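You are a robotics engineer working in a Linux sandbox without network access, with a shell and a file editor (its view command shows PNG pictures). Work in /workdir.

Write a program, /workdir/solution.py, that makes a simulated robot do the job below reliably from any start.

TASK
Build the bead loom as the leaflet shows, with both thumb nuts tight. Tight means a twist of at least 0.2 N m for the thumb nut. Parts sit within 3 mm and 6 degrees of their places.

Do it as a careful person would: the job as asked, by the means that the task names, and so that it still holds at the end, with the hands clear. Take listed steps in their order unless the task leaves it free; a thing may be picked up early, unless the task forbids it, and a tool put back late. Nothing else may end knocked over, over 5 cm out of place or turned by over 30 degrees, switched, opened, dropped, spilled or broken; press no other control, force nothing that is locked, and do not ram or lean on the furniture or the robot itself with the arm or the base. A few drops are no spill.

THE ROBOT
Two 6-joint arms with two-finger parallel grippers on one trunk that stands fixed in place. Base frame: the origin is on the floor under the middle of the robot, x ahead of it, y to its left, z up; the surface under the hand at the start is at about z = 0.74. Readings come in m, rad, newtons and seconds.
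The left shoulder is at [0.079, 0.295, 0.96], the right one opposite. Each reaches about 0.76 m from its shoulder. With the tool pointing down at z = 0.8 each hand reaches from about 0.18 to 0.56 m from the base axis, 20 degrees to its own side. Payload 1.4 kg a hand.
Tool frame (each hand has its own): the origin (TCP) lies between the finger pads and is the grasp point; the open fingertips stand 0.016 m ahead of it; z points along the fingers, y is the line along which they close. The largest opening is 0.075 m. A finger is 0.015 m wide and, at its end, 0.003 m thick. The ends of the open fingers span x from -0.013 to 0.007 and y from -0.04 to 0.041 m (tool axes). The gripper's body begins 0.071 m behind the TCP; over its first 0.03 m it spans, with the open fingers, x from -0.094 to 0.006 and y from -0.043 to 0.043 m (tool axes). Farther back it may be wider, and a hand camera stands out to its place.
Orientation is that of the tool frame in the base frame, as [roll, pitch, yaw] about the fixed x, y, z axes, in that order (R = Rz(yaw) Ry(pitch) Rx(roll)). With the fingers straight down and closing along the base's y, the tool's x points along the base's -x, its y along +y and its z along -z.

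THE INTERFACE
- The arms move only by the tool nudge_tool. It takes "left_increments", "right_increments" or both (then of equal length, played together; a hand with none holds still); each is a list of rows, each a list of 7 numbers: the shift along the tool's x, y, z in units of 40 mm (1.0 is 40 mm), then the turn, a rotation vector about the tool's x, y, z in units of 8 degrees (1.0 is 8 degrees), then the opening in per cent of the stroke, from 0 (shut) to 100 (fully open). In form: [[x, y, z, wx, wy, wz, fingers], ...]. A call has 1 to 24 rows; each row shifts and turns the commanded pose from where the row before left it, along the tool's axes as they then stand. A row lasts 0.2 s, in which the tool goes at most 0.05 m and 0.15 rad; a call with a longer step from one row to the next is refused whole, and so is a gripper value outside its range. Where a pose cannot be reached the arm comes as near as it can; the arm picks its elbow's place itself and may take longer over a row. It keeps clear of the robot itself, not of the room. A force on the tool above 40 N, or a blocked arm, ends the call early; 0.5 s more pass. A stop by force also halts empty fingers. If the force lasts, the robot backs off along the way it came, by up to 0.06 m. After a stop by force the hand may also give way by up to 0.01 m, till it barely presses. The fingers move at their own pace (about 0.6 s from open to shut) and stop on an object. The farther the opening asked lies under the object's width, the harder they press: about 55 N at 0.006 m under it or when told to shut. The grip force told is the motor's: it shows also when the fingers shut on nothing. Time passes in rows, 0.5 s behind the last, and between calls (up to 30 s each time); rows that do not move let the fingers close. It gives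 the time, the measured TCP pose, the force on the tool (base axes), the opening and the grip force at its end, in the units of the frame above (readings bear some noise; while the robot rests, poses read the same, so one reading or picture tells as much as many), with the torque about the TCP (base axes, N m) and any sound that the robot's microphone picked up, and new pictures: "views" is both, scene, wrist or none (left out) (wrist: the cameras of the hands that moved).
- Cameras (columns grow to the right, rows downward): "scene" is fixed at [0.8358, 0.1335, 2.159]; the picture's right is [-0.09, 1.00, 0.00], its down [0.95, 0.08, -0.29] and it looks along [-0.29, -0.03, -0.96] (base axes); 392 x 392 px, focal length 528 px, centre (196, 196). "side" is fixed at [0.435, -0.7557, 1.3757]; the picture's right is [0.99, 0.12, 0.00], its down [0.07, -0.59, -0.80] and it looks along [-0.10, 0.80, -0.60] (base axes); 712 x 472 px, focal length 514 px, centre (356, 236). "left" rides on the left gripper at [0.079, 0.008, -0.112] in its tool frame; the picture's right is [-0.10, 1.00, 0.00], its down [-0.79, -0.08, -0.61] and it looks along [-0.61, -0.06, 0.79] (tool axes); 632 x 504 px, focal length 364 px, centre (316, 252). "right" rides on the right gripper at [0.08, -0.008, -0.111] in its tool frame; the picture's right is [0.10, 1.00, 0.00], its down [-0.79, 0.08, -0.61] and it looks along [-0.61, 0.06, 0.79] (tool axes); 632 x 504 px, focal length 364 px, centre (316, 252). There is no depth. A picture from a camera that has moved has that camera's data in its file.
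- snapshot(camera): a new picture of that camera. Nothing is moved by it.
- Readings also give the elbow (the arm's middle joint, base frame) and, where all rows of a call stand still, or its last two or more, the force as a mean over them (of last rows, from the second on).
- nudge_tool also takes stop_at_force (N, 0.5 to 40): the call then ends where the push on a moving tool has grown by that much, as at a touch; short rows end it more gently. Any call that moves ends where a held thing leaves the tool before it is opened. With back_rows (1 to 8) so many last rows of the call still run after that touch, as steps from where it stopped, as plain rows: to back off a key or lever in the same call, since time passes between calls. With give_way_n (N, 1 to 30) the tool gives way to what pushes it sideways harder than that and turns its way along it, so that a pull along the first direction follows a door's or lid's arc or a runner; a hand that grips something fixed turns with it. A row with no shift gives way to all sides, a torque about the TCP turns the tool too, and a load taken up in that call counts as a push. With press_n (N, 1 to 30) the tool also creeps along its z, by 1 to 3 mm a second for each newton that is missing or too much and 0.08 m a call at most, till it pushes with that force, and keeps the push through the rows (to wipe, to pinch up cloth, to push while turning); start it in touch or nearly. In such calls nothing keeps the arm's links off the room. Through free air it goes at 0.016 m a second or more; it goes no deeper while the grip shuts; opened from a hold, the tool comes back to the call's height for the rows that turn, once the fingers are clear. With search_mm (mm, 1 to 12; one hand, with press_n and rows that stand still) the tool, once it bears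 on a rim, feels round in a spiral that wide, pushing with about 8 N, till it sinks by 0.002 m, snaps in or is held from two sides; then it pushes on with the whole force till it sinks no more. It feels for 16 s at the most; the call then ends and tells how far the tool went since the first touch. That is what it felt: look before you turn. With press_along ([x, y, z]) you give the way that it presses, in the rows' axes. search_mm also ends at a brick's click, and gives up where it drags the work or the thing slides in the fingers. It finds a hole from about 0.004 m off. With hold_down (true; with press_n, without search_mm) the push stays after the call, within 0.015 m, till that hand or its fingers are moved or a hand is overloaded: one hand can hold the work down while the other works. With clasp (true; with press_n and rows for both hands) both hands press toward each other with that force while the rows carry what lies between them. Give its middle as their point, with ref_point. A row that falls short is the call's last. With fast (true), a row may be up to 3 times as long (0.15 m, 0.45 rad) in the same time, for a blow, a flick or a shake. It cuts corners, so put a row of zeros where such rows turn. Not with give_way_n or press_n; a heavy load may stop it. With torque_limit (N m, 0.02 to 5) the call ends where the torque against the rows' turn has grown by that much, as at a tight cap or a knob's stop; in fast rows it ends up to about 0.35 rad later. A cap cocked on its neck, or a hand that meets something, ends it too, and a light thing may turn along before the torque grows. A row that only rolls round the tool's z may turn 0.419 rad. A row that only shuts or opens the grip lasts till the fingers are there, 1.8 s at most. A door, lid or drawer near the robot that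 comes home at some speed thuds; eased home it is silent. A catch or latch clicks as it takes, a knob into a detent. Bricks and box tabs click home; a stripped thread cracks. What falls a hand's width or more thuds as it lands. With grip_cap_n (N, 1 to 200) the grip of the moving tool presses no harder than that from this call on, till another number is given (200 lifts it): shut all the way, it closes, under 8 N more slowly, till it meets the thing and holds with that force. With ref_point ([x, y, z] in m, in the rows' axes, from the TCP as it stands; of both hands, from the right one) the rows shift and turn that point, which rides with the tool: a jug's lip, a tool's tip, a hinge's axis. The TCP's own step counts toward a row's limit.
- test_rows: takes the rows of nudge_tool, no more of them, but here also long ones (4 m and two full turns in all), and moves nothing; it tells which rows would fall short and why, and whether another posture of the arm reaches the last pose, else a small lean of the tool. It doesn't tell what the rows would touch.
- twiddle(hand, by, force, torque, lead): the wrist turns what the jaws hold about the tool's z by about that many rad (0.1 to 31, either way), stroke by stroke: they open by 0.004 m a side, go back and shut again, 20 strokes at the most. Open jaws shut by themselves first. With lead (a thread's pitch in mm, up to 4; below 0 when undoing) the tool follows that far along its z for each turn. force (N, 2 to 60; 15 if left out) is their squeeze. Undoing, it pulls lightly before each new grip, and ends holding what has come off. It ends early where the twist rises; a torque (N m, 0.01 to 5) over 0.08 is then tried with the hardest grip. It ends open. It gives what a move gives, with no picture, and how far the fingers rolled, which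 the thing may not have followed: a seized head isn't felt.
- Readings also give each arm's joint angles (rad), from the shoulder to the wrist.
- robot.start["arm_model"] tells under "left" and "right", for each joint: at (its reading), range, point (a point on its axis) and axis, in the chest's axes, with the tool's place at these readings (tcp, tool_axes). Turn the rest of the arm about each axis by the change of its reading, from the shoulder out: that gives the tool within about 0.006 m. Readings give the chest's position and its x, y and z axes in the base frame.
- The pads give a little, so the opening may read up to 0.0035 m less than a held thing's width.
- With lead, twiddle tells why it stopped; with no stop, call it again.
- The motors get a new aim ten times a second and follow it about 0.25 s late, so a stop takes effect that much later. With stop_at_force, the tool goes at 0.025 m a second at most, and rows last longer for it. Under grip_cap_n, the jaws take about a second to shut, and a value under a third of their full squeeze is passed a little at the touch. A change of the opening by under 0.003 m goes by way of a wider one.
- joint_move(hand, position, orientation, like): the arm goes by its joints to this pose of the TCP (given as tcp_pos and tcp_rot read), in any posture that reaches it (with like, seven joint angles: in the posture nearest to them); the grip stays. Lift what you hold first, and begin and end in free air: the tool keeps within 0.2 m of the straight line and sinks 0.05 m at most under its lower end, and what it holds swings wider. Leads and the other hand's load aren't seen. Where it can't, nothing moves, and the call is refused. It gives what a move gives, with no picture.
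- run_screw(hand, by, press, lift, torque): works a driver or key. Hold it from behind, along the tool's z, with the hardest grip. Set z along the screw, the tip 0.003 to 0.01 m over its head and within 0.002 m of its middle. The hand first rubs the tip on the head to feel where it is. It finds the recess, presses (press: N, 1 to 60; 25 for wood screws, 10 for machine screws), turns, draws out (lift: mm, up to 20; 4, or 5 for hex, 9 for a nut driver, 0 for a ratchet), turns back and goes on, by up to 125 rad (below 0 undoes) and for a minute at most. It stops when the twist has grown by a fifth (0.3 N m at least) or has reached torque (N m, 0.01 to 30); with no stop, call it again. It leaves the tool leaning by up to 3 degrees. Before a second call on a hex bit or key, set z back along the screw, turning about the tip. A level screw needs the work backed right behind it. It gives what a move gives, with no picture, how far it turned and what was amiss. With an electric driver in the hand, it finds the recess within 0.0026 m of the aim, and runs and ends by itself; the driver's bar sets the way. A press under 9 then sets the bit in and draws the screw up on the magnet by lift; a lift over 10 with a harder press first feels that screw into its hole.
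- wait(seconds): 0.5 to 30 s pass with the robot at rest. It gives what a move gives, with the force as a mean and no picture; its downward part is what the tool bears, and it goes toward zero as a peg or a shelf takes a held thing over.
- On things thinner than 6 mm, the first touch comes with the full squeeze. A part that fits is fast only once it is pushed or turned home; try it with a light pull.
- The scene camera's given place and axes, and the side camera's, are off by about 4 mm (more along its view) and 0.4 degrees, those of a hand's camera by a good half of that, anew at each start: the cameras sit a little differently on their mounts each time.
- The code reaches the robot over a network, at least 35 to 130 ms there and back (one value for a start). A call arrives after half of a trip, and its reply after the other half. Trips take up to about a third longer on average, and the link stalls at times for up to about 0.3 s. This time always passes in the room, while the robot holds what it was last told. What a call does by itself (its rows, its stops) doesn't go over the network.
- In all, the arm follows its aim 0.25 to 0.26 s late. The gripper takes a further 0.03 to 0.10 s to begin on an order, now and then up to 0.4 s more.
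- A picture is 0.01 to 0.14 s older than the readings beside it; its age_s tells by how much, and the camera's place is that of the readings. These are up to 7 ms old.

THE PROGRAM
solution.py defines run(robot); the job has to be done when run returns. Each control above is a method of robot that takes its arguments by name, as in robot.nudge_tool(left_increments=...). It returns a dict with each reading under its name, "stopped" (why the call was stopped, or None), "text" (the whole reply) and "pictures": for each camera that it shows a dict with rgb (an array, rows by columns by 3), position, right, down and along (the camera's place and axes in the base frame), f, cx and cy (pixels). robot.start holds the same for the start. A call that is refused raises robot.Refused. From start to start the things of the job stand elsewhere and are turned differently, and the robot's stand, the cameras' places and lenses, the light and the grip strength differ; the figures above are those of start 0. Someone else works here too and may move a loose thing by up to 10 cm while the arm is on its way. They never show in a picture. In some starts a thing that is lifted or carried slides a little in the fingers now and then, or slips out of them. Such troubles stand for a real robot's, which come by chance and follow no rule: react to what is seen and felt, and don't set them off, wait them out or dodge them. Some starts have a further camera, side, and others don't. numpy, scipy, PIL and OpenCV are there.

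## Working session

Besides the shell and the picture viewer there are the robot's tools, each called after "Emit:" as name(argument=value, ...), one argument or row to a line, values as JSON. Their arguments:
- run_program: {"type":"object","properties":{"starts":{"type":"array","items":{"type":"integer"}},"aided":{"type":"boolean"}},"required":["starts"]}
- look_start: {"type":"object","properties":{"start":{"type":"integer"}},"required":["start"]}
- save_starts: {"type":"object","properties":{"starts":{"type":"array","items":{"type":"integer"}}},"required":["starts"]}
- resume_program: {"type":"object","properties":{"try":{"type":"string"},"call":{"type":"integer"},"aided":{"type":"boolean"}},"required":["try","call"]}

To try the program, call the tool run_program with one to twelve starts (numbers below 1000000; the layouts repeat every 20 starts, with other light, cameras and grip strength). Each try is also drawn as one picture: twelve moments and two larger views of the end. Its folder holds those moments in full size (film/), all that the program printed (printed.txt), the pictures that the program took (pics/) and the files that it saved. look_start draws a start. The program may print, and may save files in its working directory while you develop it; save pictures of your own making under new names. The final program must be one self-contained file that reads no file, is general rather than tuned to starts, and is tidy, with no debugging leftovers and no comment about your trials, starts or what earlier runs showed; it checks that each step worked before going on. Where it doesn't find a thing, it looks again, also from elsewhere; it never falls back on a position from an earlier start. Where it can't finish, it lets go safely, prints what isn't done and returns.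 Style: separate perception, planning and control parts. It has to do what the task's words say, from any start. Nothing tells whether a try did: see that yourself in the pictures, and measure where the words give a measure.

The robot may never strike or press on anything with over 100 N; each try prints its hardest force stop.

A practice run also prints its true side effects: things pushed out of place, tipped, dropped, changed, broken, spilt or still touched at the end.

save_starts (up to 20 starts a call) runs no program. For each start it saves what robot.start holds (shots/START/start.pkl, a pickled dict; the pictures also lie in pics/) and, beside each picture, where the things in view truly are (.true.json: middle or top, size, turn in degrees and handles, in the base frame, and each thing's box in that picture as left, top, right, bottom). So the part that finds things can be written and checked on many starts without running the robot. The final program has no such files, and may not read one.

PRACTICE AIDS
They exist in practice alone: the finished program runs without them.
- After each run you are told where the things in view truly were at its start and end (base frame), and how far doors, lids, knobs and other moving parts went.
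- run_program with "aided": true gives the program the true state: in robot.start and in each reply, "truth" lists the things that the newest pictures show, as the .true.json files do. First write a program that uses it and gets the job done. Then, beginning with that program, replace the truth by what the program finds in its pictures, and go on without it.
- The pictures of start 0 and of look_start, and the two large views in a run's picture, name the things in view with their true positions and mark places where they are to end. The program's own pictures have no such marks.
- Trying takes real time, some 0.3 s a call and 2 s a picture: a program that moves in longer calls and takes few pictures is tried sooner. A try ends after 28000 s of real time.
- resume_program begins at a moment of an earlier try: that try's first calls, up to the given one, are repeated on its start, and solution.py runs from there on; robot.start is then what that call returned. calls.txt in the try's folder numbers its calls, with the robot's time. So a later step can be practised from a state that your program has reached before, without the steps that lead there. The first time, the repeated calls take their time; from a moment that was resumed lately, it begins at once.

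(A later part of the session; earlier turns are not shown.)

```bash
cd /workdir; ls; wc -l src/*.py dev/*.py; cat src/p0*.py src/p1*.py
```

```text
__pycache__
dev
mont.py
pics
runs
shots
solution.py
src
start0
view
   137 src/p0_geometry.py
   234 src/p1_shapes.py
   136 src/p2_estimate.py
   138 src/p3_view.py
   164 src/p4_world.py
   124 src/p5_find.py
   243 src/p6_plan.py
   128 src/p7_arm.py
   370 src/p8_job.py
   103 dev/ba.py
     3 dev/build.py
    24 dev/collect.py
    93 dev/harness.py
    74 dev/kin.py
    39 dev/kin0.py
     8 dev/lg.py
  1674 dev/loom.py
    13 dev/m.py
    63 dev/models.py
     4 dev/off.py
    15 dev/sm.py
    14 dev/t1.py
    17 dev/t10.py
    13 dev/t11.py
     7 dev/t12.py
     4 dev/t13.py
    27 dev/t14.py
    26 dev/t15.py
     7 dev/t16.py
    13 dev/t17.py
    23 dev/t18.py
    29 dev/t19.py
    12 dev/t2.py
     8 dev/t20.py
    30 dev/t3.py
    23 dev/t4.py
    12 dev/t5.py
    16 dev/t6.py
    10 dev/t7.py
    27 dev/t8.py
    14 dev/t9.py
   118 dev/vis.py
    17 dev/vz.py
  4254 total
"""Builds the bead loom of the leaflet with two soft arms, guided by their hand cameras.

Lengths are in millimetres and angles in radians, unless degrees are named. A pose is a 4 x 4
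matrix; a twist is a shift followed by a rotation vector.
"""
import itertools
from collections import Counter, namedtuple
from dataclasses import dataclass

import cv2
import numpy as np
from scipy.linalg import block_diag
from scipy.optimize import linear_sum_assignment
from scipy.spatial import ConvexHull
from scipy.spatial.transform import Rotation

# ==================================================================================================
# Geometry and kinematics
# ==================================================================================================

DEG = np.pi / 180
X, Y, Z = np.eye(3)
SAME = np.eye(4)
DOWN = np.diag([-1.0, 1, -1, 1])
TABLE = 740.0
SIDES = {"left": 1, "right": -1}
JOINT_LOW = np.array([-2.583, -1.535, 0.035, -1.535, 0.035, -2.059])
JOINT_HIGH = np.array([3.019, 2.059, 3.054, 1.535, 3.106, 2.059])
UPPER_ARM, FOREARM, WRIST, FLANGE = 264.0, (245.0, 60.0), 74.0, np.array([44.0, 0, 166.3])
FULL_OPENING = 75.0


def pose_of(rotation, position):
    pose = np.eye(4)
    pose[:3, :3], pose[:3, 3] = rotation, position
    return pose


def shift(x=0.0, y=0.0, z=0.0):
    return pose_of(np.eye(3), (x, y, z))


def turn(axis, angle):
    return pose_of(cv2.Rodrigues(axis * float(angle))[0], 0)


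def inverse(pose):
    return pose_of(pose[:3, :3].T, -pose[:3, 3] @ pose[:3, :3])


def from_twist(twist):
    return pose_of(cv2.Rodrigues(np.array(twist[3:], float))[0], twist[:3])


def to_twist(pose):
    return np.r_[pose[:3, 3], Rotation.from_matrix(pose[:3, :3]).as_rotvec()]


def adjoint(pose):
    """The matrix that expresses a twist of the pose's own frame in the outer frame."""
    rotation, (x, y, z) = pose[:3, :3], pose[:3, 3]
    result = np.zeros((6, 6))
    result[:3, :3] = result[3:, 3:] = rotation
    result[:3, 3:] = np.array([[0, -z, y], [z, 0, -x], [-y, x, 0]]) @ rotation
    return result


def carry(pose, points):
    return np.asarray(points, float) @ pose[:3, :3].T + pose[:3, 3]


def norm(vectors):
    return np.linalg.norm(vectors, axis=-1)


def unit(vectors):
    return vectors / np.maximum(norm(vectors), 1e-9)[..., None]


def spread(*sigmas):
    """The covariance of a twist with these deviations, in millimetres and degrees."""
    return np.diag((np.array(sigmas) * [1, 1, 1, DEG, DEG, DEG]) ** 2)


def aim(heading, tilt):
    """The tool pointing down, with its camera behind it and its tips tilted ahead (degrees)."""
    return turn(Z, heading * DEG) @ turn(Y, -tilt * DEG) @ DOWN


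def shoulder(side):
    return np.array([60.0, 300.0 * side, 960.0])


def link_poses(side, q):
    """The frames of the six links and of the tool."""
    steps = [shift(*shoulder(side)) @ turn(Z, -side * q[0]),
             shift(20) @ turn(Y, q[1]),
             shift(z=UPPER_ARM) @ turn(Y, q[2] - np.pi / 2),
             shift(FOREARM[0], 0, FOREARM[1]) @ turn(Y, q[3] - np.pi / 2),
             shift(z=-WRIST) @ turn(X, side * (q[4] - np.pi / 2)),
             turn(Z, side * q[5]),
             DOWN @ shift(*FLANGE)]
    return list(itertools.accumulate(steps, np.matmul))


def tool_pose(side, q):
    return link_poses(side, q)[-1]


def joint_twists(side, links):
    """One column a joint: the twist of the tool about the base origin for a unit turn."""
    axes = [-side * Z, Y, Y, Y, side * X, side * Z]
    return np.array([adjoint(link)[:, 3:] @ axis for link, axis in zip(links, axes)]).T


def joint_angles(side, tools):
    """The joint angles for one tool pose or a stack of them; NaN where the arm is too short."""
    rotation = tools[..., :3, :3]
    wrist = tools[..., :3, 3] - rotation @ FLANGE - shoulder(side)
    swing = np.arctan2(wrist[..., 1], wrist[..., 0])
    cos, sin = np.cos(swing)[..., None], np.sin(swing)[..., None]
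    x, y, z = np.moveaxis(rotation @ DOWN[:3, :3], -2, 0)
    x, y = cos * x + sin * y, cos * y - sin * x
    pitch = np.arctan2(x[..., 2], z[..., 2])
    lean = np.arcsin(np.clip(-y[..., 2], -1, 1))
    roll = np.arctan2(y[..., 0], y[..., 1])
    out = norm(wrist[..., :2]) - 20 + WRIST * np.sin(pitch)
    up = wrist[..., 2] + WRIST * np.cos(pitch)
    forearm = np.hypot(*FOREARM)
    bend = (out ** 2 + up ** 2 - UPPER_ARM ** 2 - forearm ** 2) / (2 * UPPER_ARM * forearm)
    bend = np.arccos(np.where(np.abs(bend) <= 1, bend, np.nan))
    lift = np.arctan2(out, up) - np.arctan2(forearm * np.sin(bend), UPPER_ARM + forearm * np.cos(bend))
    elbow = bend + np.arctan2(FOREARM[1], FOREARM[0])
    return np.stack([-side * swing, lift, elbow, pitch + np.pi - lift - elbow,
                     np.pi / 2 + side * lean, side * roll], axis=-1)


# ==================================================================================================
# Shapes of the parts and of the gripper
# ==================================================================================================

class Shape:
    """A model made of edge samples, of rods with view-dependent outlines and of convex solids."""

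    def __init__(self, step=3.0, margin=-0.4):
        self.step, self.margin = step, margin
        self.edges = np.zeros((0, 4, 3))  # point, tangent and the normals of both faces
        self.rods = np.zeros((0, 7))      # point on the axis, axis and radius
        self.corners, self.planes = [], []

    def fractions(self, length, least=0):
        count = max(least, int(length / self.step + 0.3))
        return (np.arange(count) + 0.5) / max(count, 1)

    def edge(self, start, end, normal, other_normal):
        start, line = np.array(start, float), np.subtract(end, start)
        new = [[start + line * f, unit(line), normal, other_normal] for f in self.fractions(norm(line))]
        self.edges = np.concatenate([self.edges, np.reshape(new, (-1, 4, 3))])

    def solid(self, corners):
        planes = np.unique(ConvexHull(corners).equations.round(4), axis=0)
        self.corners.append(np.array(corners, float))
        self.planes.append(planes - [0, 0, 0, self.margin])

    def block(self, *spans, frame=SAME):
        self.solid(carry(frame, list(itertools.product(*spans))))

    def prism(self, outline, levels, frame=SAME):
        """The edges of an anticlockwise outline drawn from one level to another, or only on top."""
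        outline = np.array(outline, float)
        sides = unit(np.roll(outline, -1, 0) - outline)
        normals = np.c_[sides[:, 1], -sides[:, 0], 0 * sides[:, 0]] @ frame[:3, :3].T
        rings = [carry(frame, np.c_[outline, np.full(len(outline), level)]) for level in levels]
        for i, normal in enumerate(normals):
            for ring, way in zip(rings[::-1], (1, -1)):
                self.edge(ring[i], ring[(i + 1) % len(ring)], normal, way * frame[:3, 2])
            self.edge(rings[0][i], rings[-1][i], normals[i - 1], normal)

    def box(self, xs, ys, zs):
        self.prism(rectangle(xs, ys), zs)
        self.block(xs, ys, zs)

    def lathe(self, profile, rings, frame=SAME):
        """A (radius, height) profile turned about z, with edges at the listed profile points."""
        profile, axis = np.array(profile, float), frame[:3, 2]
        sides = np.diff(profile, axis=0)
        normals = unit(np.c_[sides[:, 1], -sides[:, 0]])
        for i in rings:
            for angle in 2 * np.pi * self.fractions(2 * np.pi * profile[i, 0], 10):
                plane = np.array([frame[:3, :2] @ [np.cos(angle), np.sin(angle)], axis])
                new = [frame[:3, 3] + profile[i] @ plane, np.cross(axis, plane[0]), *normals[i - 1:i + 1] @ plane]
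                self.edges = np.concatenate([self.edges, [new]])
        for (radius, low), (flare, length) in zip(profile, sides):
            if flare == 0 and length > 0:
                new = [np.r_[carry(frame, Z * (low + length * f)), axis, radius] for f in self.fractions(length)]
                self.rods = np.concatenate([self.rods, np.reshape(new, (-1, 7))])
                self.solid(carry(frame, [(*p, z) for p in circle(radius, 12) for z in (low, low + length)]))

    def join(self, other, frame):
        edges = other.edges @ frame[:3, :3].T
        edges[:, 0] += frame[:3, 3]
        rods = np.c_[carry(frame, other.rods[:, :3]), other.rods[:, 3:6] @ frame[:3, :3].T, other.rods[:, 6]]
        self.edges, self.rods = np.concatenate([self.edges, edges]), np.concatenate([self.rods, rods])
        self.corners += [carry(frame, corners) for corners in other.corners]
        self.planes += [planes @ inverse(frame) for planes in other.planes]

    def seen_from(self, eye):
        """Points, tangents and outward directions (zero off the outline) of the edges facing the eye."""
        points, tangents, first, second = self.edges.transpose(1, 0, 2)
        sight = unit(eye - points)
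        facing = np.array([(sight * first).sum(1), (sight * second).sum(1)])
        outward, shown = (first + second) * (facing.min(0) < 0)[:, None], facing.max(0) > 0.03
        centres, axes, radii = self.rods[:, :3], self.rods[:, 3:6], self.rods[:, 6:]
        sight = eye - centres
        sight -= axes * (sight * axes).sum(1)[:, None]
        near = np.minimum(radii / np.maximum(norm(sight), 1e-6)[:, None], 1)
        flanks = [unit(sight) * near + way * np.cross(axes, unit(sight)) * np.sqrt(1 - near ** 2) for way in (1, -1)]
        return (np.vstack([points[shown]] + [centres + radii * flank for flank in flanks]),
                np.vstack([tangents[shown], axes, axes]), np.vstack([outward[shown]] + flanks))


def rectangle(xs, ys):
    return [(xs[0], ys[0]), (xs[1], ys[0]), (xs[1], ys[1]), (xs[0], ys[1])]


def circle(radius, count):
    return [(radius * np.cos(a), radius * np.sin(a)) for a in np.arange(count) * 2 * np.pi / count]


def about(middle, half):
    return middle - half, middle + half


ALONG_X = turn(Y, np.pi / 2)
MORTISE_X, MORTISE_Y, STUD_X, PEG_X = 125.1, 45.0, 82.0, 24.0
BASE_TOP, STUD_TOP, PEG_TOP = 16.4, 51.2, 47.6
TAIL, TENON, BAR_HEIGHT, NUT_HEIGHT = 12.0, 13.0, 9.3, 13.4


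def base_shape():
    shape = Shape(4.0)
    shape.box(about(0, 175), about(0, 63.85), (0, BASE_TOP))
    shape.step = 2.5
    for end in (1, -1):
        for row in (1, -1):
            shape.prism(rectangle(about(end * MORTISE_X, 20.45), about(row * MORTISE_Y, 6.4))[::-1], [BASE_TOP])
        shape.lathe([(2.9, BASE_TOP), (2.9, STUD_TOP - 1), (1.9, STUD_TOP), (0, STUD_TOP)], [2], shift(end * STUD_X))
        shape.lathe([(3.4, BASE_TOP), (3.4, PEG_TOP - 1.5), (1.9, PEG_TOP), (0, PEG_TOP)], [2], shift(end * PEG_X))
    return shape


def cheek_shape():
    """The origin lies on the shoulder over the middle of the tenon; the tail points along -x."""
    def notch(middle, half, floor, top):
        return [(middle + half + 2, top), (middle + half, top - 2), (middle + half, floor),
                (middle - half, floor), (middle - half, top - 2), (middle - half - 2, top)]

    shape = Shape(2.5)
    outline = [(-57.9, 0), (-20, 0), (-20, -TENON), (20, -TENON), (20, 0), (39.9, 0), (39.9, 47.85),
               *notch(21.1, 4.3, 29.9, 47.85), (-0.1, 47.85), (-0.1, 71.9), *notch(-15, 3.3, 58, 71.9),
               (-29.9, 71.9), (-29.9, 11.8), (-57.9, 11.8)]
    shape.prism(outline, about(0, 5.9), turn(X, np.pi / 2))
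    for xs, zs in [((-58, 40), (0, 12)), ((-20, 20), (-TENON, 12)), ((-30, 40), (0, 30)), ((-30, 0), (0, 58)),
                   ((-30, -18.3), (0, 72)), ((-11.7, 0), (0, 72)), ((-30, 16.8), (0, 48)), ((25.4, 40), (0, 48))]:
        shape.block(xs, about(0, 5.9), zs)
    return shape


def stand_shape():
    shape = Shape()
    shape.box(about(0, 39.9), about(0, 44.9), (0, 15.1))
    return shape


def rest_shape():
    shape = Shape(4.0)
    shape.box(about(0, 41.15), about(0, 47.9), (0, 4.2))
    for end in (1, -1):
        shape.box(about(end * 45.1, 4), about(0, 47.9), (0, 22.2))
    return shape


def roller_shape():
    shape = Shape()
    half = [(11, 37.3), (3.8, 37.3), (3.8, 52.7), (9.8, 52.7), (9.8, 62.1), (0, 62.1)]
    shape.lathe([(r, -z) for r, z in half[::-1]] + half, [1, 2, 5, 6, 9, 10], ALONG_X)
    return shape


def reed_shape():
    shape = Shape(2.5)
    half = [(5.7, 37.2), (2.8, 37.2), (2.8, 54.5), (0, 54.5)]
    shape.lathe([(r, -z) for r, z in half[::-1]] + half, [1, 3, 4, 6], ALONG_X)
    return shape


def bar_shape():
    shape = Shape(2.5)
    shape.box(about(0, 50.9), about(0, 10.95), (0, BAR_HEIGHT))
    shape.lathe([(10, BAR_HEIGHT), (3.4, BAR_HEIGHT), (3.4, 0)], [1])
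    return shape


def nut_shape():
    shape = Shape(1.8)
    shape.lathe([(0, 0), (7, 0), (7, 4.2), (12.9, 4.2), (12.9, NUT_HEIGHT), (3.3, NUT_HEIGHT), (3.3, 0)], [3, 4, 5])
    return shape


def spool_shape():
    shape = Shape(2.0)
    shape.lathe([(0, 0), (16.95, 0), (16.95, 2.6), (16.2, 2.6), (16.2, 32.8), (16.95, 32.8), (16.95, 35.4),
                 (4, 35.4), (4, 0)], [1, 5, 6, 7])
    return shape


LEAFLET_BOARD = shift(z=13) @ turn(Y, -60 * DEG)


def leaflet_shape():
    """The origin lies on the table under the middle of the lower edge; the board leans toward +x."""
    shape = Shape(10.0)
    shape.prism(rectangle((0, 297), about(0, 209)), [0], LEAFLET_BOARD)
    for low in np.arange(-13, 297, 31):
        shape.block((low, low + 31), about(0, 210), (-6, 0), frame=LEAFLET_BOARD)
    return shape


def trunk_shape():
    """The slab that carries the arms and their shoulders, with room to spare."""
    shape = Shape()
    shape.block((-200, 178), about(0, 425), (TABLE, 868))
    for side in (1, -1):
        shape.block((0, 152), about(300 * side, 90), (868, 1050))
    return shape


# Sections of a finger along the tool's z: z, its lowest x and its thickness.
FINGER = np.array([(16, -6, 3), (0, -19.5, 5.2), (-10, -28.5, 7.5), (-21, -38.5, 11.5), (-52, -67, 25), (-70, -83, 27)])
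FINGER_BACK = 7.0
PALM = ((-96, 10), about(0, 52), (-120, -60))
CAMERA_OUTLINE = [(97, -98), (111, -116), (77, -142), (45, -140), (15, -140), (15, -112), (45, -112), (72, -108)]
CAMERA_PLACE = np.array([79.5, 0, -111.4])


def finger_shape(side):
    """A finger with its pad in the plane y = 0, a little enlarged, as something that hides others."""
    shape = Shape(margin=1.5)
    for pair in zip(FINGER, FINGER[1:]):
        shape.solid([(x, side * y, z) for z, low, thick in pair for x in (low, FINGER_BACK) for y in (0, thick)])
    return shape


def palm_shape():
    shape = Shape(margin=1.5)
    shape.block(*PALM)
    return shape


def open_jaws_shape():
    """The outline of the open fingertips as the hand's camera sees it."""
    shape = Shape(1.5)
    outline = [(-27.5, 1.0, -8), (-11, 0.3, 8.5), (-5.5, 0.3, 14.5), (6.5, 0.3, 14.5), (6.5, 2.7, 14.3),
               (6, 5.2, 0), (6, 7.5, -10), (6, 11.5, -21)]
    for side in (1, -1):
        points = (np.array(outline) + [0, FULL_OPENING / 2, 0]) * [1, side, 1]
        for start, end in zip(points, points[1:]):
            shape.edge(start, end, X, X)
    return shape
```

```bash
cd /workdir; cat src/p2*.py src/p3*.py
```

```text
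# ==================================================================================================
# Perception: one Kalman filter over the arms' errors, the cameras and the parts
# ==================================================================================================

class Filter:
    """The joint covariance of the error terms of all frames."""

    def __init__(self):
        self.frames, self.cov = [], np.zeros((0, 0))

    def add(self, frame, cov):
        self.frames.append(frame)
        self.cov = block_diag(self.cov, cov)
        return slice(len(self.cov) - len(cov), len(self.cov))

    def loosen(self, frame, cov, keep=1.0):
        """Keeps a share of what is known of the frame's own terms and adds this uncertainty."""
        self.cov[frame.slot] *= keep
        self.cov[:, frame.slot] *= keep
        self.cov[frame.slot, frame.slot] += cov

    def update(self, jacobian, information, pull):
        link = self.cov @ jacobian.T
        gain = link @ np.linalg.inv(np.eye(6) + information @ jacobian @ link)
        self.cov -= gain @ information @ link.T
        self.cov = (self.cov + self.cov.T) / 2
        step = gain @ pull
        for frame in self.frames:
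            frame.correct(step[frame.slot])


class Frame:
    """A pose relative to a parent frame (None is the robot's base), with a twist as its error."""

    def __init__(self, estimates, parent, local, cov):
        self.filter, self.parent, self.local = estimates, parent, local
        self.slot = estimates.add(self, cov)

    @property
    def pose(self):
        return self.parent.pose @ self.local if self.parent else self.local

    def jacobian(self):
        """The frame's twist about the base origin for each error term of the filter."""
        result = self.parent.jacobian() if self.parent else np.zeros((6, len(self.filter.cov)))
        result[:, self.slot] += self.own_jacobian()
        return result

    def own_jacobian(self):
        return adjoint(self.pose)

    def correct(self, step):
        self.local = self.local @ from_twist(step)


class Linkage(Frame):
    """An arm's joints, which differ from their readings by offset, sag under weight and backlash."""

    MASSES = [(1, (0, 0, 132), 1.2), (2, (120, 0, 50), 0.9), (3, (20, 0, -50), 0.45), (4, (0, 0, -30), 0.4),
              (5, (0, 0, -90), 0.7)]

    def __init__(self, estimates, side):
        mount = Frame(estimates, None, SAME, spread(5, 5, 3, 0.1, 0.1, 0.5))
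        sigmas = np.r_[[30] * 6, 0, 1, 2.5, 6, 6, 0, [2.5] * 6] / 1000
        super().__init__(estimates, mount, SAME, np.diag(sigmas ** 2))
        self.side = side
        self.terms = np.r_[[0] * 6, 0, 1.3, 3, 7, 7, 0, -2.5, [0] * 5] / 1000
        self.read(np.zeros(6), np.zeros(6))

    def features(self, q, drive):
        links = link_poses(self.side, q)
        twists, torque = joint_twists(self.side, links), np.zeros(6)
        for link, centre, mass in self.MASSES:
            weight = -9.81e-3 * mass * Z
            torque[:link + 1] += (np.r_[weight, np.cross(carry(links[link], centre), weight)] @ twists)[:link + 1]
        return np.hstack([np.eye(6), np.diag(torque), np.diag(drive)])

    def read(self, readings, drive):
        """Takes the motors' angles and the way, from -1 to 1, in which each one is driven."""
        self.readings, self.drive = readings, drive
        self.effects = self.features(readings, drive)
        self.correct(0)

    def correct(self, step):
        self.terms = self.terms + step
        self.links = link_poses(self.side, self.readings + self.effects @ self.terms)
        self.local = self.links[-1]

    def own_jacobian(self):
        return adjoint(self.parent.pose) @ joint_twists(self.side, self.links) @ self.effects

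    def true_angles(self, tools):
        return joint_angles(self.side, inverse(self.parent.pose) @ tools)

    def readings_at(self, tool, drive=np.zeros(6)):
        q = self.true_angles(tool)
        return q - self.features(q - self.terms[:6], drive) @ self.terms if np.isfinite(q).all() else q


class Hand(Frame):
    """The true tool frame: the linkage's, plus a small error that changes as the arm moves."""

    WANDER = spread(0.7, 0.7, 0.7, 0.2, 0.2, 0.2)
    FINGERS, PALM, JAWS = {side: finger_shape(side) for side in (1, -1)}, palm_shape(), open_jaws_shape()

    def __init__(self, estimates, name):
        side = SIDES[name]
        super().__init__(estimates, Linkage(estimates, side), SAME, self.WANDER)
        mount = shift(79.5, 7.9 * side, -111.4) @ turn(Z, (90 + 5.6 * side) * DEG) @ turn(X, -37.74 * DEG)
        self.camera = Frame(estimates, self, mount, spread(2.5, 2.5, 3.5, 0.3, 0.3, 0.3))
        self.name, self.side, self.width = name, side, FULL_OPENING

    def read(self, readings, drive, width):
        keep = 0.9 * np.exp(-norm(readings - self.parent.readings) / 0.4)
        self.local = from_twist(keep * to_twist(self.local))
        self.filter.loosen(self, self.WANDER * (1 - keep ** 2), keep)
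        self.parent.read(readings, drive)
        self.width = width

    def readings_at(self, tool, drive=np.zeros(6)):
        """The motor angles at which the tool truly has this pose."""
        return self.parent.readings_at(tool @ inverse(self.local), drive)

    def pose_at(self, readings):
        """The pose that the tool truly has at these motor angles."""
        linkage = self.parent
        q = readings + linkage.features(readings, np.zeros(6)) @ linkage.terms
        return linkage.parent.pose @ tool_pose(self.side, q) @ self.local

    def parts(self):
        """The gripper's shapes with their poses."""
        pose = self.pose
        fingers = [(shape, pose @ shift(y=side * self.width / 2)) for side, shape in self.FINGERS.items()]
        return fingers + [(self.PALM, pose)]


Samples = namedtuple("Samples", "pixels normals outline motion")
Match = namedtuple("Match", "score count twist information pull")


class View:
    """One picture, in which shapes are fitted to edges."""

    STRONG = 14.0

    def __init__(self, picture, camera):
        self.camera, self.focal = camera, picture["f"]
        self.centre = np.array([picture["cx"], picture["cy"]]) - 0.5
        self.image = cv2.GaussianBlur(picture["rgb"].astype(np.float32), (0, 0), 0.6)
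        self.size = np.array(self.image.shape[1::-1])
        self.directions = self.edge_directions()
        self.random = np.random.default_rng(0)

    def edge_directions(self):
        """Cosine and sine of twice the direction of the colour gradient, scaled by its strength."""
        dx, dy = (cv2.Sobel(self.image, -1, *order, scale=0.125) for order in ((1, 0), (0, 1)))
        xx, yy, xy = (np.einsum("ijk,ijk->ij", a, b) for a, b in ((dx, dx), (dy, dy), (dx, dy)))
        doubled = np.dstack([xx - yy, 2 * xy]) / (xx + yy + (self.STRONG / 2) ** 2)[..., None]
        return cv2.GaussianBlur(doubled, (0, 0), 1.5)

    def project(self, points):
        return points[..., :2] / np.maximum(points[..., 2:], 1.0) * self.focal + self.centre

    def inside(self, pixels, border=4):
        return ((pixels > border) & (pixels < self.size - 1 - border)).all(-1)

    @staticmethod
    def lookup(image, pixels, border=cv2.BORDER_REPLICATE):
        return cv2.remap(image, pixels.astype(np.float32), None, cv2.INTER_LINEAR, borderMode=border)

    @staticmethod
    def hidden(points, solids):
        """Tells for points in the camera's frame whether one of the convex solids is in the way."""
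        if not solids or not len(points):
            return np.zeros(len(points), bool)
        planes, starts = np.vstack(solids), np.cumsum([0] + [len(solid) for solid in solids[:-1]])
        slope = points @ planes[:, :3].T + 1e-9
        crossing = -planes[:, 3] / slope
        enters = np.maximum.reduceat(np.where(slope < 0, crossing, 0), starts, axis=1)
        leaves = np.minimum.reduceat(np.where(slope > 0, crossing, 1), starts, axis=1)
        return (np.maximum(enters, 0) < np.minimum(leaves, 1)).any(1)

    def samples(self, shape, pose, others):
        """The visible edge samples of a shape at a pose in the camera's frame."""
        own, tangents, outward = shape.seen_from(inverse(pose)[:3, 3])
        points, rotation = carry(pose, own), pose[:3, :3]
        pixels = self.project(points)
        along = self.project(points + tangents @ rotation.T) - pixels
        kept = np.flatnonzero(self.inside(pixels) & (norm(along) * points[:, 2] > 0.25 * self.focal))
        kept = kept[::max(1, int(2.0 * pose[2, 3] / (self.focal * shape.step)))]
        back = inverse(pose)
        kept = kept[~self.hidden(points[kept], others + [planes @ back for planes in shape.planes])]
        own, points, pixels = own[kept], points[kept], pixels[kept]
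        normals = unit(along[kept, ::-1] * [-1, 1])
        lens = np.zeros((len(kept), 2, 3))
        lens[:, :, :2], lens[:, :, 2] = np.eye(2), -points[:, :2] / points[:, 2:]
        lens = lens @ rotation * (self.focal / points[:, 2, None, None])
        outline = np.sign(np.einsum("ni,nij,nj->n", normals, lens, outward[kept]))
        return Samples(pixels, normals, outline, np.concatenate([lens, np.cross(own[:, None], lens)], axis=2))

    def edges_near(self, samples, radius):
        """Offsets along the normals, and weights, of the three strongest edges by each sample."""
        steps = np.arange(-radius - 1, radius + 1.1, 0.5)
        line = samples.pixels[:, None] + steps[:, None] * samples.normals[:, None]
        across = (samples.normals[:, ::-1] * [-1, 1])[:, None]
        profile = sum(self.lookup(self.image, line + k * across) for k in (-1.3, 0, 1.3)) / 3
        slope = norm(profile[:, 2:] - profile[:, :-2])
        before, here, after = slope[:, :-2], slope[:, 1:-1], slope[:, 2:]
        peaks = here * ((here > before) & (here >= after))
        best = np.argsort(-peaks, axis=1)[:, :3]
        before, here, after, peaks = (np.take_along_axis(a, best, 1) for a in (before, here, after, peaks))
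        fraction = np.clip(0.5 * (before - after) / np.minimum(before - 2 * here + after, -1e-6), -1, 1)
        return steps[2:-2][best] + 0.5 * fraction, np.clip((peaks - 2) / (self.STRONG - 2), 0, 1)

    def guesses(self, samples, prior, count=2):
        """Twists within the prior that lay the samples on edges of like direction, by random search."""
        values, axes = np.linalg.eigh(prior)
        root = axes * np.sqrt(np.maximum(values, 0))
        stride = 1 + len(samples.pixels) // 120
        pixels, normals, motion = samples.pixels[::stride], samples.normals[::stride], samples.motion[::stride] @ root
        doubled = np.c_[normals[:, 0] ** 2 - normals[:, 1] ** 2, 2 * normals.prod(1)]
        reach = np.sqrt((motion ** 2).sum((1, 2)).mean())
        if reach < 2:
            return [np.zeros(6)]

        def merit(draws):
            spots = pixels + (draws @ motion.reshape(-1, 6).T).reshape(len(draws), -1, 2)
            found = self.lookup(self.directions, spots, cv2.BORDER_CONSTANT)
            return found.reshape(len(draws), -1) @ doubled.ravel() / len(pixels) - 0.004 * (draws ** 2).sum(1)

        draws = self.random.normal(size=(int(np.clip(12 * reach ** 2, 300, 6000)), 6)) * 1.3
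        draws[0] = 0
        draws = draws[np.argsort(-merit(draws))[:12]]
        for scatter in (5, 3, 1.5):
            tries = draws[:, None] + self.random.normal(size=(len(draws), 60, 6)) * min(1, scatter / reach)
            tries[:, 0] = draws
            merits = merit(tries.reshape(-1, 6)).reshape(len(draws), -1)
            draws = tries[np.arange(len(draws)), merits.argmax(1)][np.argsort(-merits.max(1))]
        chosen = []
        for draw in draws:
            if all(norm(motion @ (draw - other)).mean() > 3 for other in chosen):
                chosen.append(draw)
        return [root @ draw for draw in chosen[:count]]

    def refine(self, shape, pose, others, prior, twist):
        """Pulls the shape onto the edges. A seventh term takes up outlines that look too wide or narrow."""
        prior, state = block_diag(prior, 0.3 ** 2), np.r_[twist, 0]
        for radius, widths in ((6, (2.5, 2.0, 1.5, 1.2)), (3, (1.2, 0.9, 0.9))):
            samples = self.samples(shape, pose @ from_twist(state[:6]), others)
            if len(samples.pixels) < 12:
                return None
            offsets, weights = self.edges_near(samples, radius)
            jacobian = np.c_[np.einsum("ni,nij->nj", samples.normals, samples.motion), samples.outline]
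            offsets += (jacobian[:, :6] @ state[:6])[:, None]
            for width in widths:
                likely = weights * np.exp(-0.5 * ((offsets - (jacobian @ state)[:, None]) / width) ** 2)
                rows, best = np.arange(len(likely)), likely.argmax(1)
                weight = likely[rows, best] / (likely.sum(1) + 0.05) * weights[rows, best] / width ** 2
                information = jacobian.T @ (jacobian * weight[:, None])
                pull = jacobian.T @ (weight * offsets[rows, best])
                state = prior @ np.linalg.solve(np.eye(7) + information @ prior, pull)
        share = information[:6, 6] / (information[6, 6] + 1 / prior[6, 6])
        return Match(likely.max(1).mean(), len(likely), state[:6],
                     information[:6, :6] - np.outer(share, information[6, :6]), pull[:6] - share * pull[6])

    def match(self, shape, pose, others, prior):
        """The best fit of a shape near a pose in the camera's frame, or None if too little of it shows."""
        samples = self.samples(shape, pose, others)
        if len(samples.pixels) < 12:
            return None
        matches = [self.refine(shape, pose, others, prior, twist) for twist in self.guesses(samples, prior)]
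        return max(filter(None, matches), key=lambda match: match.score, default=None)
```

```bash
cd /workdir; cat src/p4*.py src/p5*.py
```

```text
@dataclass(eq=False)
class Kind:
    name: str
    shape: Shape
    axis: np.ndarray = None  # the axis of a round part, about which it looks the same

    def __post_init__(self):
        corners = np.vstack(self.shape.corners)
        self.hull = corners[ConvexHull(corners).vertices]
        self.middle, self.half = (corners.max(0) + corners.min(0)) / 2, np.ptp(corners, axis=0) / 2
        self.radius = norm(corners - self.middle).max()


BASE, STAND, REST = Kind("base", base_shape()), Kind("stand", stand_shape()), Kind("rest", rest_shape())
CHEEK, BAR, LEAFLET = Kind("cheek", cheek_shape()), Kind("bar", bar_shape()), Kind("leaflet", leaflet_shape())
ROLLER, REED, NUT = Kind("roller", roller_shape(), X), Kind("reed", reed_shape(), X), Kind("nut", nut_shape(), Z)
TEAL, RED = Kind("teal spool", spool_shape(), Z), Kind("red spool", spool_shape(), Z)
TRUNK = Kind("trunk", trunk_shape())


STOCK = [BASE, LEAFLET, REST, REST, STAND, STAND, BAR, BAR, TEAL, RED, NUT, NUT]
CONTENTS = {STAND: [(CHEEK, shift(0, 24, 16)), (CHEEK, shift(0, -24, 16))],
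            REST: [(ROLLER, shift(0, 24, 19.7)), (REED, shift(0, -24.4, 20))]}


class Body(Frame):
    """A thing on the table, in another thing or in a hand."""

    def __init__(self, estimates, kind):
        super().__init__(estimates, None, SAME, np.zeros((6, 6)))
        self.kind, self.found, self.misses, self.slack = kind, False, 0, np.zeros((6, 6))

    @property
    def known(self):
        return self.found and (not isinstance(self.parent, Body) or self.parent.known)

    def put(self, parent, local, cov, slack, axes=SAME):
        """Sets the pose anew. cov is its uncertainty and slack how it may be moved, both in these axes."""
        convert = adjoint(axes)
        if self.kind.axis is not None:
            convert[3:] -= np.outer(self.kind.axis, self.kind.axis @ convert[3:])
        self.parent, self.local, self.found, self.misses = parent, local, True, 0
        self.slack = convert @ slack @ convert.T
        self.filter.loosen(self, convert @ cov @ convert.T, keep=0)

    def put_on_table(self, pose):
        level = pose_of(pose[:3, :3].T, 0)
        self.put(None, pose, spread(8, 8, 0.2, 0.05, 0.05, 4), spread(8, 8, 0, 0, 0, 6), level)

    def lose(self):
        """Forgets where the body is, but for a hint where to look first."""
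        self.local, self.parent, self.found = self.pose, None, False


class World:
    """All that is known about the hands and the things, kept up to date from pictures."""

    GOOD_FIT, SURE_FIT = 0.45, 0.58

    def __init__(self):
        self.filter = Filter()
        self.hands = {name: Hand(self.filter, name) for name in SIDES}
        self.bodies = []
        for kind in STOCK:
            holder = self.add(kind)
            for part, local in CONTENTS.get(kind, []):
                self.add(part).put(holder, local, spread(1, 1, 0.5, 1, 1, 1), spread(3, 3, 3, 3, 3, 3))
        self.base = self.bodies[0]

    def add(self, kind):
        self.bodies.append(Body(self.filter, kind))
        return self.bodies[-1]

    def missing(self):
        return [body for body in self.bodies if not body.found]

    def held(self, hand):
        return [body for body in self.bodies if body.parent is hand]

    def solids(self, view, pose, kind, without=()):
        """The convex solids, in the camera's frame, that may hide a thing of this kind at this pose."""
        back = inverse(view.camera.pose)
        target, shapes = carry(back @ pose, kind.middle), []
        for body in self.bodies:
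            if body.known and body not in without:
                middle = carry(back @ body.pose, body.kind.middle)
                nearest = target * np.clip(middle @ target / (target @ target), 0, 1)
                if norm(middle - nearest) < body.kind.radius + kind.radius:
                    shapes.append((body.kind.shape, body.pose))
        if view.camera.parent:
            shapes += view.camera.parent.parts()
        return [planes @ inverse(back @ place) for shape, place in shapes for planes in shape.planes]

    def relation(self, view, frame):
        """A frame's pose as the camera sees it, the Jacobian of its twist and that twist's covariance."""
        jacobian = adjoint(inverse(frame.pose)) @ (frame.jacobian() - view.camera.jacobian())
        return inverse(view.camera.pose) @ frame.pose, jacobian, jacobian @ self.filter.cov @ jacobian.T

    def absorb(self, view, frame, match, doubt):
        """Updates the filter with a match whose twist is, beyond its noise, uncertain by doubt."""
        soften = np.linalg.inv(np.eye(6) + match.information @ doubt)
        self.filter.update(self.relation(view, frame)[1], soften @ match.information, soften @ match.pull)

    def track(self, view, body, others=None):
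        """Fits a body near where it is expected. Returns the match, or None if it is out of sight."""
        shape = body.kind.shape
        others = others or self.solids(view, body.pose, body.kind, [body])
        pose, _, prior = self.relation(view, body)
        pixel = norm(pose[:3, 3]) / view.focal
        doubt = spread(*[0.4 * pixel] * 3, *[0.25 * pixel / body.kind.radius / DEG] * 3)
        ray = pose[:3, 3] @ pose[:3, :3] * 0.6 * pixel / body.kind.radius
        doubt[:3, :3] += np.outer(ray, ray)
        match = view.match(shape, pose, others, prior + doubt)
        if match and match.score < 0.85:
            moved = view.match(shape, pose, others, prior + doubt + body.slack)
            if moved and moved.score > max(match.score + 0.08, self.GOOD_FIT + 0.08):
                self.filter.loosen(body, body.slack)
                match = moved
        if not match or match.score < self.GOOD_FIT:
            return match
        jump = norm(match.twist[:3]) + norm(match.twist[3:]) * body.kind.radius
        if jump > 8:
            self.absorb(view, body, match, doubt + spread(*[jump / 30] * 3, *[jump / 30 / body.kind.radius / DEG] * 3))
            pose, _, prior = self.relation(view, body)
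            match = view.match(shape, pose, others, prior + 4 * doubt)
        if match:
            self.absorb(view, body, match, doubt)
        return match

    def observe(self, view, first=()):
        """Tracks all known bodies in a picture, the named and the large ones first. Returns their matches.

        A thing on the table that twice fails to show where it should is taken to have been moved.
        """
        bodies = [*first] + sorted((body for body in self.bodies if body not in first), key=lambda body: -body.kind.radius)
        matches = {body: self.track(view, body) for body in bodies if body.known}
        for body, match in matches.items():
            if match and match.score > self.SURE_FIT:
                body.misses = 0
            elif match and match.score < 0.33 and match.count > 60 and not body.parent:
                body.misses += norm(body.pose[:3, 3] - view.camera.pose[:3, 3]) < 480
                if body.misses > 1:
                    body.lose()
        return matches

    def take(self, body, hand):
        """Hands a body to the fingers that have shut on it."""
        local = inverse(hand.pose) @ body.pose
        body.put(hand, local, spread(1.2, 1.2, 1.0, 1.5, 2, 1.5), spread(4, 0.3, 4, 1, 8, 1), inverse(local))

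    def seat(self, body, holder, local):
        """Records that a body sits in another, with a little play."""
        body.put(holder, local, spread(0.4, 0.4, 0.3, 1, 0.5, 1), spread(2, 2, 3, 3, 3, 3))

    def calibrate(self, view):
        """Finds how the camera sits on its hand from the outline of the open fingers."""
        hand = view.camera.parent
        pose, _, prior = self.relation(view, hand)
        match = view.match(hand.JAWS, pose, [], prior)
        if match and match.score > 0.7:
            self.absorb(view, hand, match, spread(0.5, 0.3, 0.7, 2, 2, 2))
        return match


# ==================================================================================================
# Perception: finding things whose place is not known
# ==================================================================================================

Sighting = namedtuple("Sighting", "score pose")


def paints(view):
    """Masks of what differs from the table, judged against the colour of the wood nearby."""
    image = view.image + 2
    red, green, blue = image.transpose(2, 0, 1)
    bright = red + green + blue
    wood = (red > 1.3 * blue) & (green > 0.66 * red) & (green < 1.02 * red) & (bright > 0.6 * np.percentile(bright, 85))
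    colour = np.median(image[wood] if wood.any() else image.reshape(-1, 3), axis=0)
    wood &= norm(image / bright[..., None] - colour / colour.sum()) < 0.06
    coarse = cv2.resize(np.dstack([image * wood[..., None], wood]), None, fx=1 / 8, fy=1 / 8, interpolation=cv2.INTER_AREA)
    coarse = cv2.GaussianBlur(coarse, (0, 0), 5) + 0.02 * np.r_[colour, 1].astype(np.float32)
    relative = image / cv2.resize(coarse[..., :3] / coarse[..., 3:], tuple(view.size))
    red, green, blue = relative.transpose(2, 0, 1)
    return {"odd": norm(relative - 1) > 0.27, "dark": green < 0.7, "white": (blue > 1.2 * red) & (green > 0.7),
            "teal": green > 1.5 * red, "red": red > 1.8 * green, "warm": red > 0.9 * green}


def silhouette(view, shapes):
    """The mask of the pixels that shapes cover at their poses."""
    mask, back = np.zeros(view.image.shape[:2], np.uint8), inverse(view.camera.pose)
    for shape, pose in shapes:
        for corners in (carry(back @ pose, corners) for corners in shape.corners):
            if (corners[:, 2] > 1).all():
                outline = np.clip(view.project(corners), -5000, 5000).round().astype(np.int32)
                cv2.fillConvexPoly(mask, cv2.convexHull(outline), 1)
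    return mask


class Search:
    """Finds things in a picture: footprints vote for likely places, and the edge fit decides."""

    TABLE_X, TABLE_Y, SMALL_X, NEAR = (170, 900), (-720, 720), 800, 570
    LOOKS = {BASE: {"dark": 0.4}, STAND: {"dark": 0.2}, REST: {"dark": 0.5}, BAR: {"dark": 0.7},
             LEAFLET: {"white": 0.4}, TEAL: {"teal": 0.06, "white": 0.15}, RED: {"red": 0.06, "white": 0.15},
             NUT: {"odd": 0.5}, ROLLER: {"dark": 0.4, "warm": 0.6}, REED: {"odd": 0.4}, CHEEK: {"warm": 0.6}}

    def __init__(self, world, view):
        self.world, self.view, self.paints = world, view, paints(view)
        self.back = inverse(view.camera.pose)

    def unexplained(self):
        shapes = [(body.kind.shape, body.pose) for body in self.world.bodies if body.known]
        shapes += self.view.camera.parent.parts() if self.view.camera.parent else []
        return cv2.dilate(silhouette(self.view, shapes), np.ones((5, 5))) == 0

    def votes(self, evidence, points):
        pixels = self.view.project(points)
        columns, rows = np.moveaxis(np.clip(pixels + 1.5, 0, self.view.size + 1).astype(int), -1, 0)
        return evidence[rows, columns]

    def likely_poses(self, kind, stance, free, count=3):
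        """Poses in which the thing's footprint covers odd pixels with the table around it, and their spacing."""
        leaning = kind is LEAFLET
        evidence = np.pad(np.where(self.paints["white" if leaning else "odd"], 1, -1).astype(np.float32) * free, 1)
        face, corners = (LEAFLET_BOARD, [(0, -209, 0), (297, 209, 0)]) if leaning else (SAME, carry(stance, kind.hull))
        middle, half = (np.max(corners, 0) + np.min(corners, 0)) / 2, np.ptp(corners, axis=0) / 2 * [1, 1, 0]
        pitch, grid = float(np.clip(half[:2].min() / 4, 3, 14)), np.mgrid[-1:1:5j, -1:1:5j, 0:1].reshape(3, -1).T
        inner, ring = 0.7 * half * grid, (half + 7 + pitch) * grid[np.abs(grid).max(1) == 1]
        weights = np.r_[[1 / len(inner)] * len(inner), [-0.7 / len(ring)] * len(ring)].astype(np.float32)
        probes = carry(face, middle + np.vstack([inner, ring]))
        spots = np.mgrid[slice(*self.TABLE_X, pitch), slice(*self.TABLE_Y, pitch), TABLE:TABLE + 1].reshape(3, -1).T
        seen = carry(self.back, spots + probes.mean(0))
        near = (kind is BASE) | (norm(seen) < self.NEAR) & (spots[:, 0] < self.SMALL_X)
        spots = spots[leaning | near & (self.votes(evidence, seen) > 0)]
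        seen = carry(self.back, spots)[:, None].astype(np.float32)
        headings = range(-60, 61, 5) if leaning else range(0, 180, 180 if abs(half[0] - half[1]) < 1 else 10)
        turns = [turn(Z, heading * DEG) for heading in headings]
        votes = np.array([self.votes(evidence, seen + np.float32(probes @ (self.back @ turned)[:3, :3].T)) @ weights
                          for turned in turns])
        best, poses = votes.max(0), []
        while len(poses) < count and best.max(initial=0) > (1.37 if kind is BAR else 0.9):
            index = best.argmax()
            poses.append(shift(*spots[index]) @ turns[votes[:, index].argmax()] @ stance)
            best[norm(spots - spots[index]) < norm(half)] = 0
        return poses, pitch

    def looks_right(self, kind, shape, pose, free):
        covered = (silhouette(self.view, [(shape, pose)]) > 0) & free
        return covered.sum() > 40 and all(self.paints[paint][covered].mean() > share
                                          for paint, share in self.LOOKS[kind].items())

    def fit(self, kind, shape, poses, reach):
        """The edge fits of a shape that lies on the table near each of these poses."""
        others = self.world.solids(self.view, poses[0], kind)
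        for pose in poses:
            level = adjoint(pose_of(pose[:3, :3].T, 0))
            prior = level @ spread(reach, reach, 1, 0.3, 0.3, 6) @ level.T
            match = self.view.match(shape, self.back @ pose, others, prior)
            if match and match.count > min(3 * kind.radius, 100):
                x, y, _, _, _, angle = np.linalg.solve(level, match.twist)
                yield Sighting(match.score, pose_of(turn(Z, angle)[:3, :3] @ pose[:3, :3], pose[:3, 3] + (x, y, 0)))

    def sightings(self, body, stance):
        """Places that look like the body, with all that sits in it, lying in this stance."""
        kind, shape, free = body.kind, Shape(body.kind.shape.step), self.unexplained()
        shape.join(kind.shape, SAME)
        for part in self.world.held(body):
            shape.join(part.kind.shape, part.local)
        poses, pitch = self.likely_poses(kind, stance, free)
        headings = range(0, 360, 15) if kind in CONTENTS else (0, 180) if kind is CHEEK else (0,)
        for pose in poses:
            if kind is BASE and pose[:3, 0] @ body.pose[:3, 0] < 0:
                pose = pose @ turn(Z, np.pi)
            if self.looks_right(kind, shape, pose, free):
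                turned = [pose @ turn(stance[2, :3], heading * DEG) for heading in headings]
                for sighting in self.fit(kind, shape, turned, 1.3 * pitch):
                    if sighting.score > 0.73 and self.looks_right(kind, shape, sighting.pose, free):
                        yield sighting

    def discover(self, bodies):
        """Puts those of the missing bodies that the picture shows into the world."""
        for body in bodies:
            sighting = max(self.sightings(body, SAME), key=lambda sighting: sighting.score, default=None)
            if sighting:
                body.put_on_table(sighting.pose)
                self.world.track(self.view, body)
```

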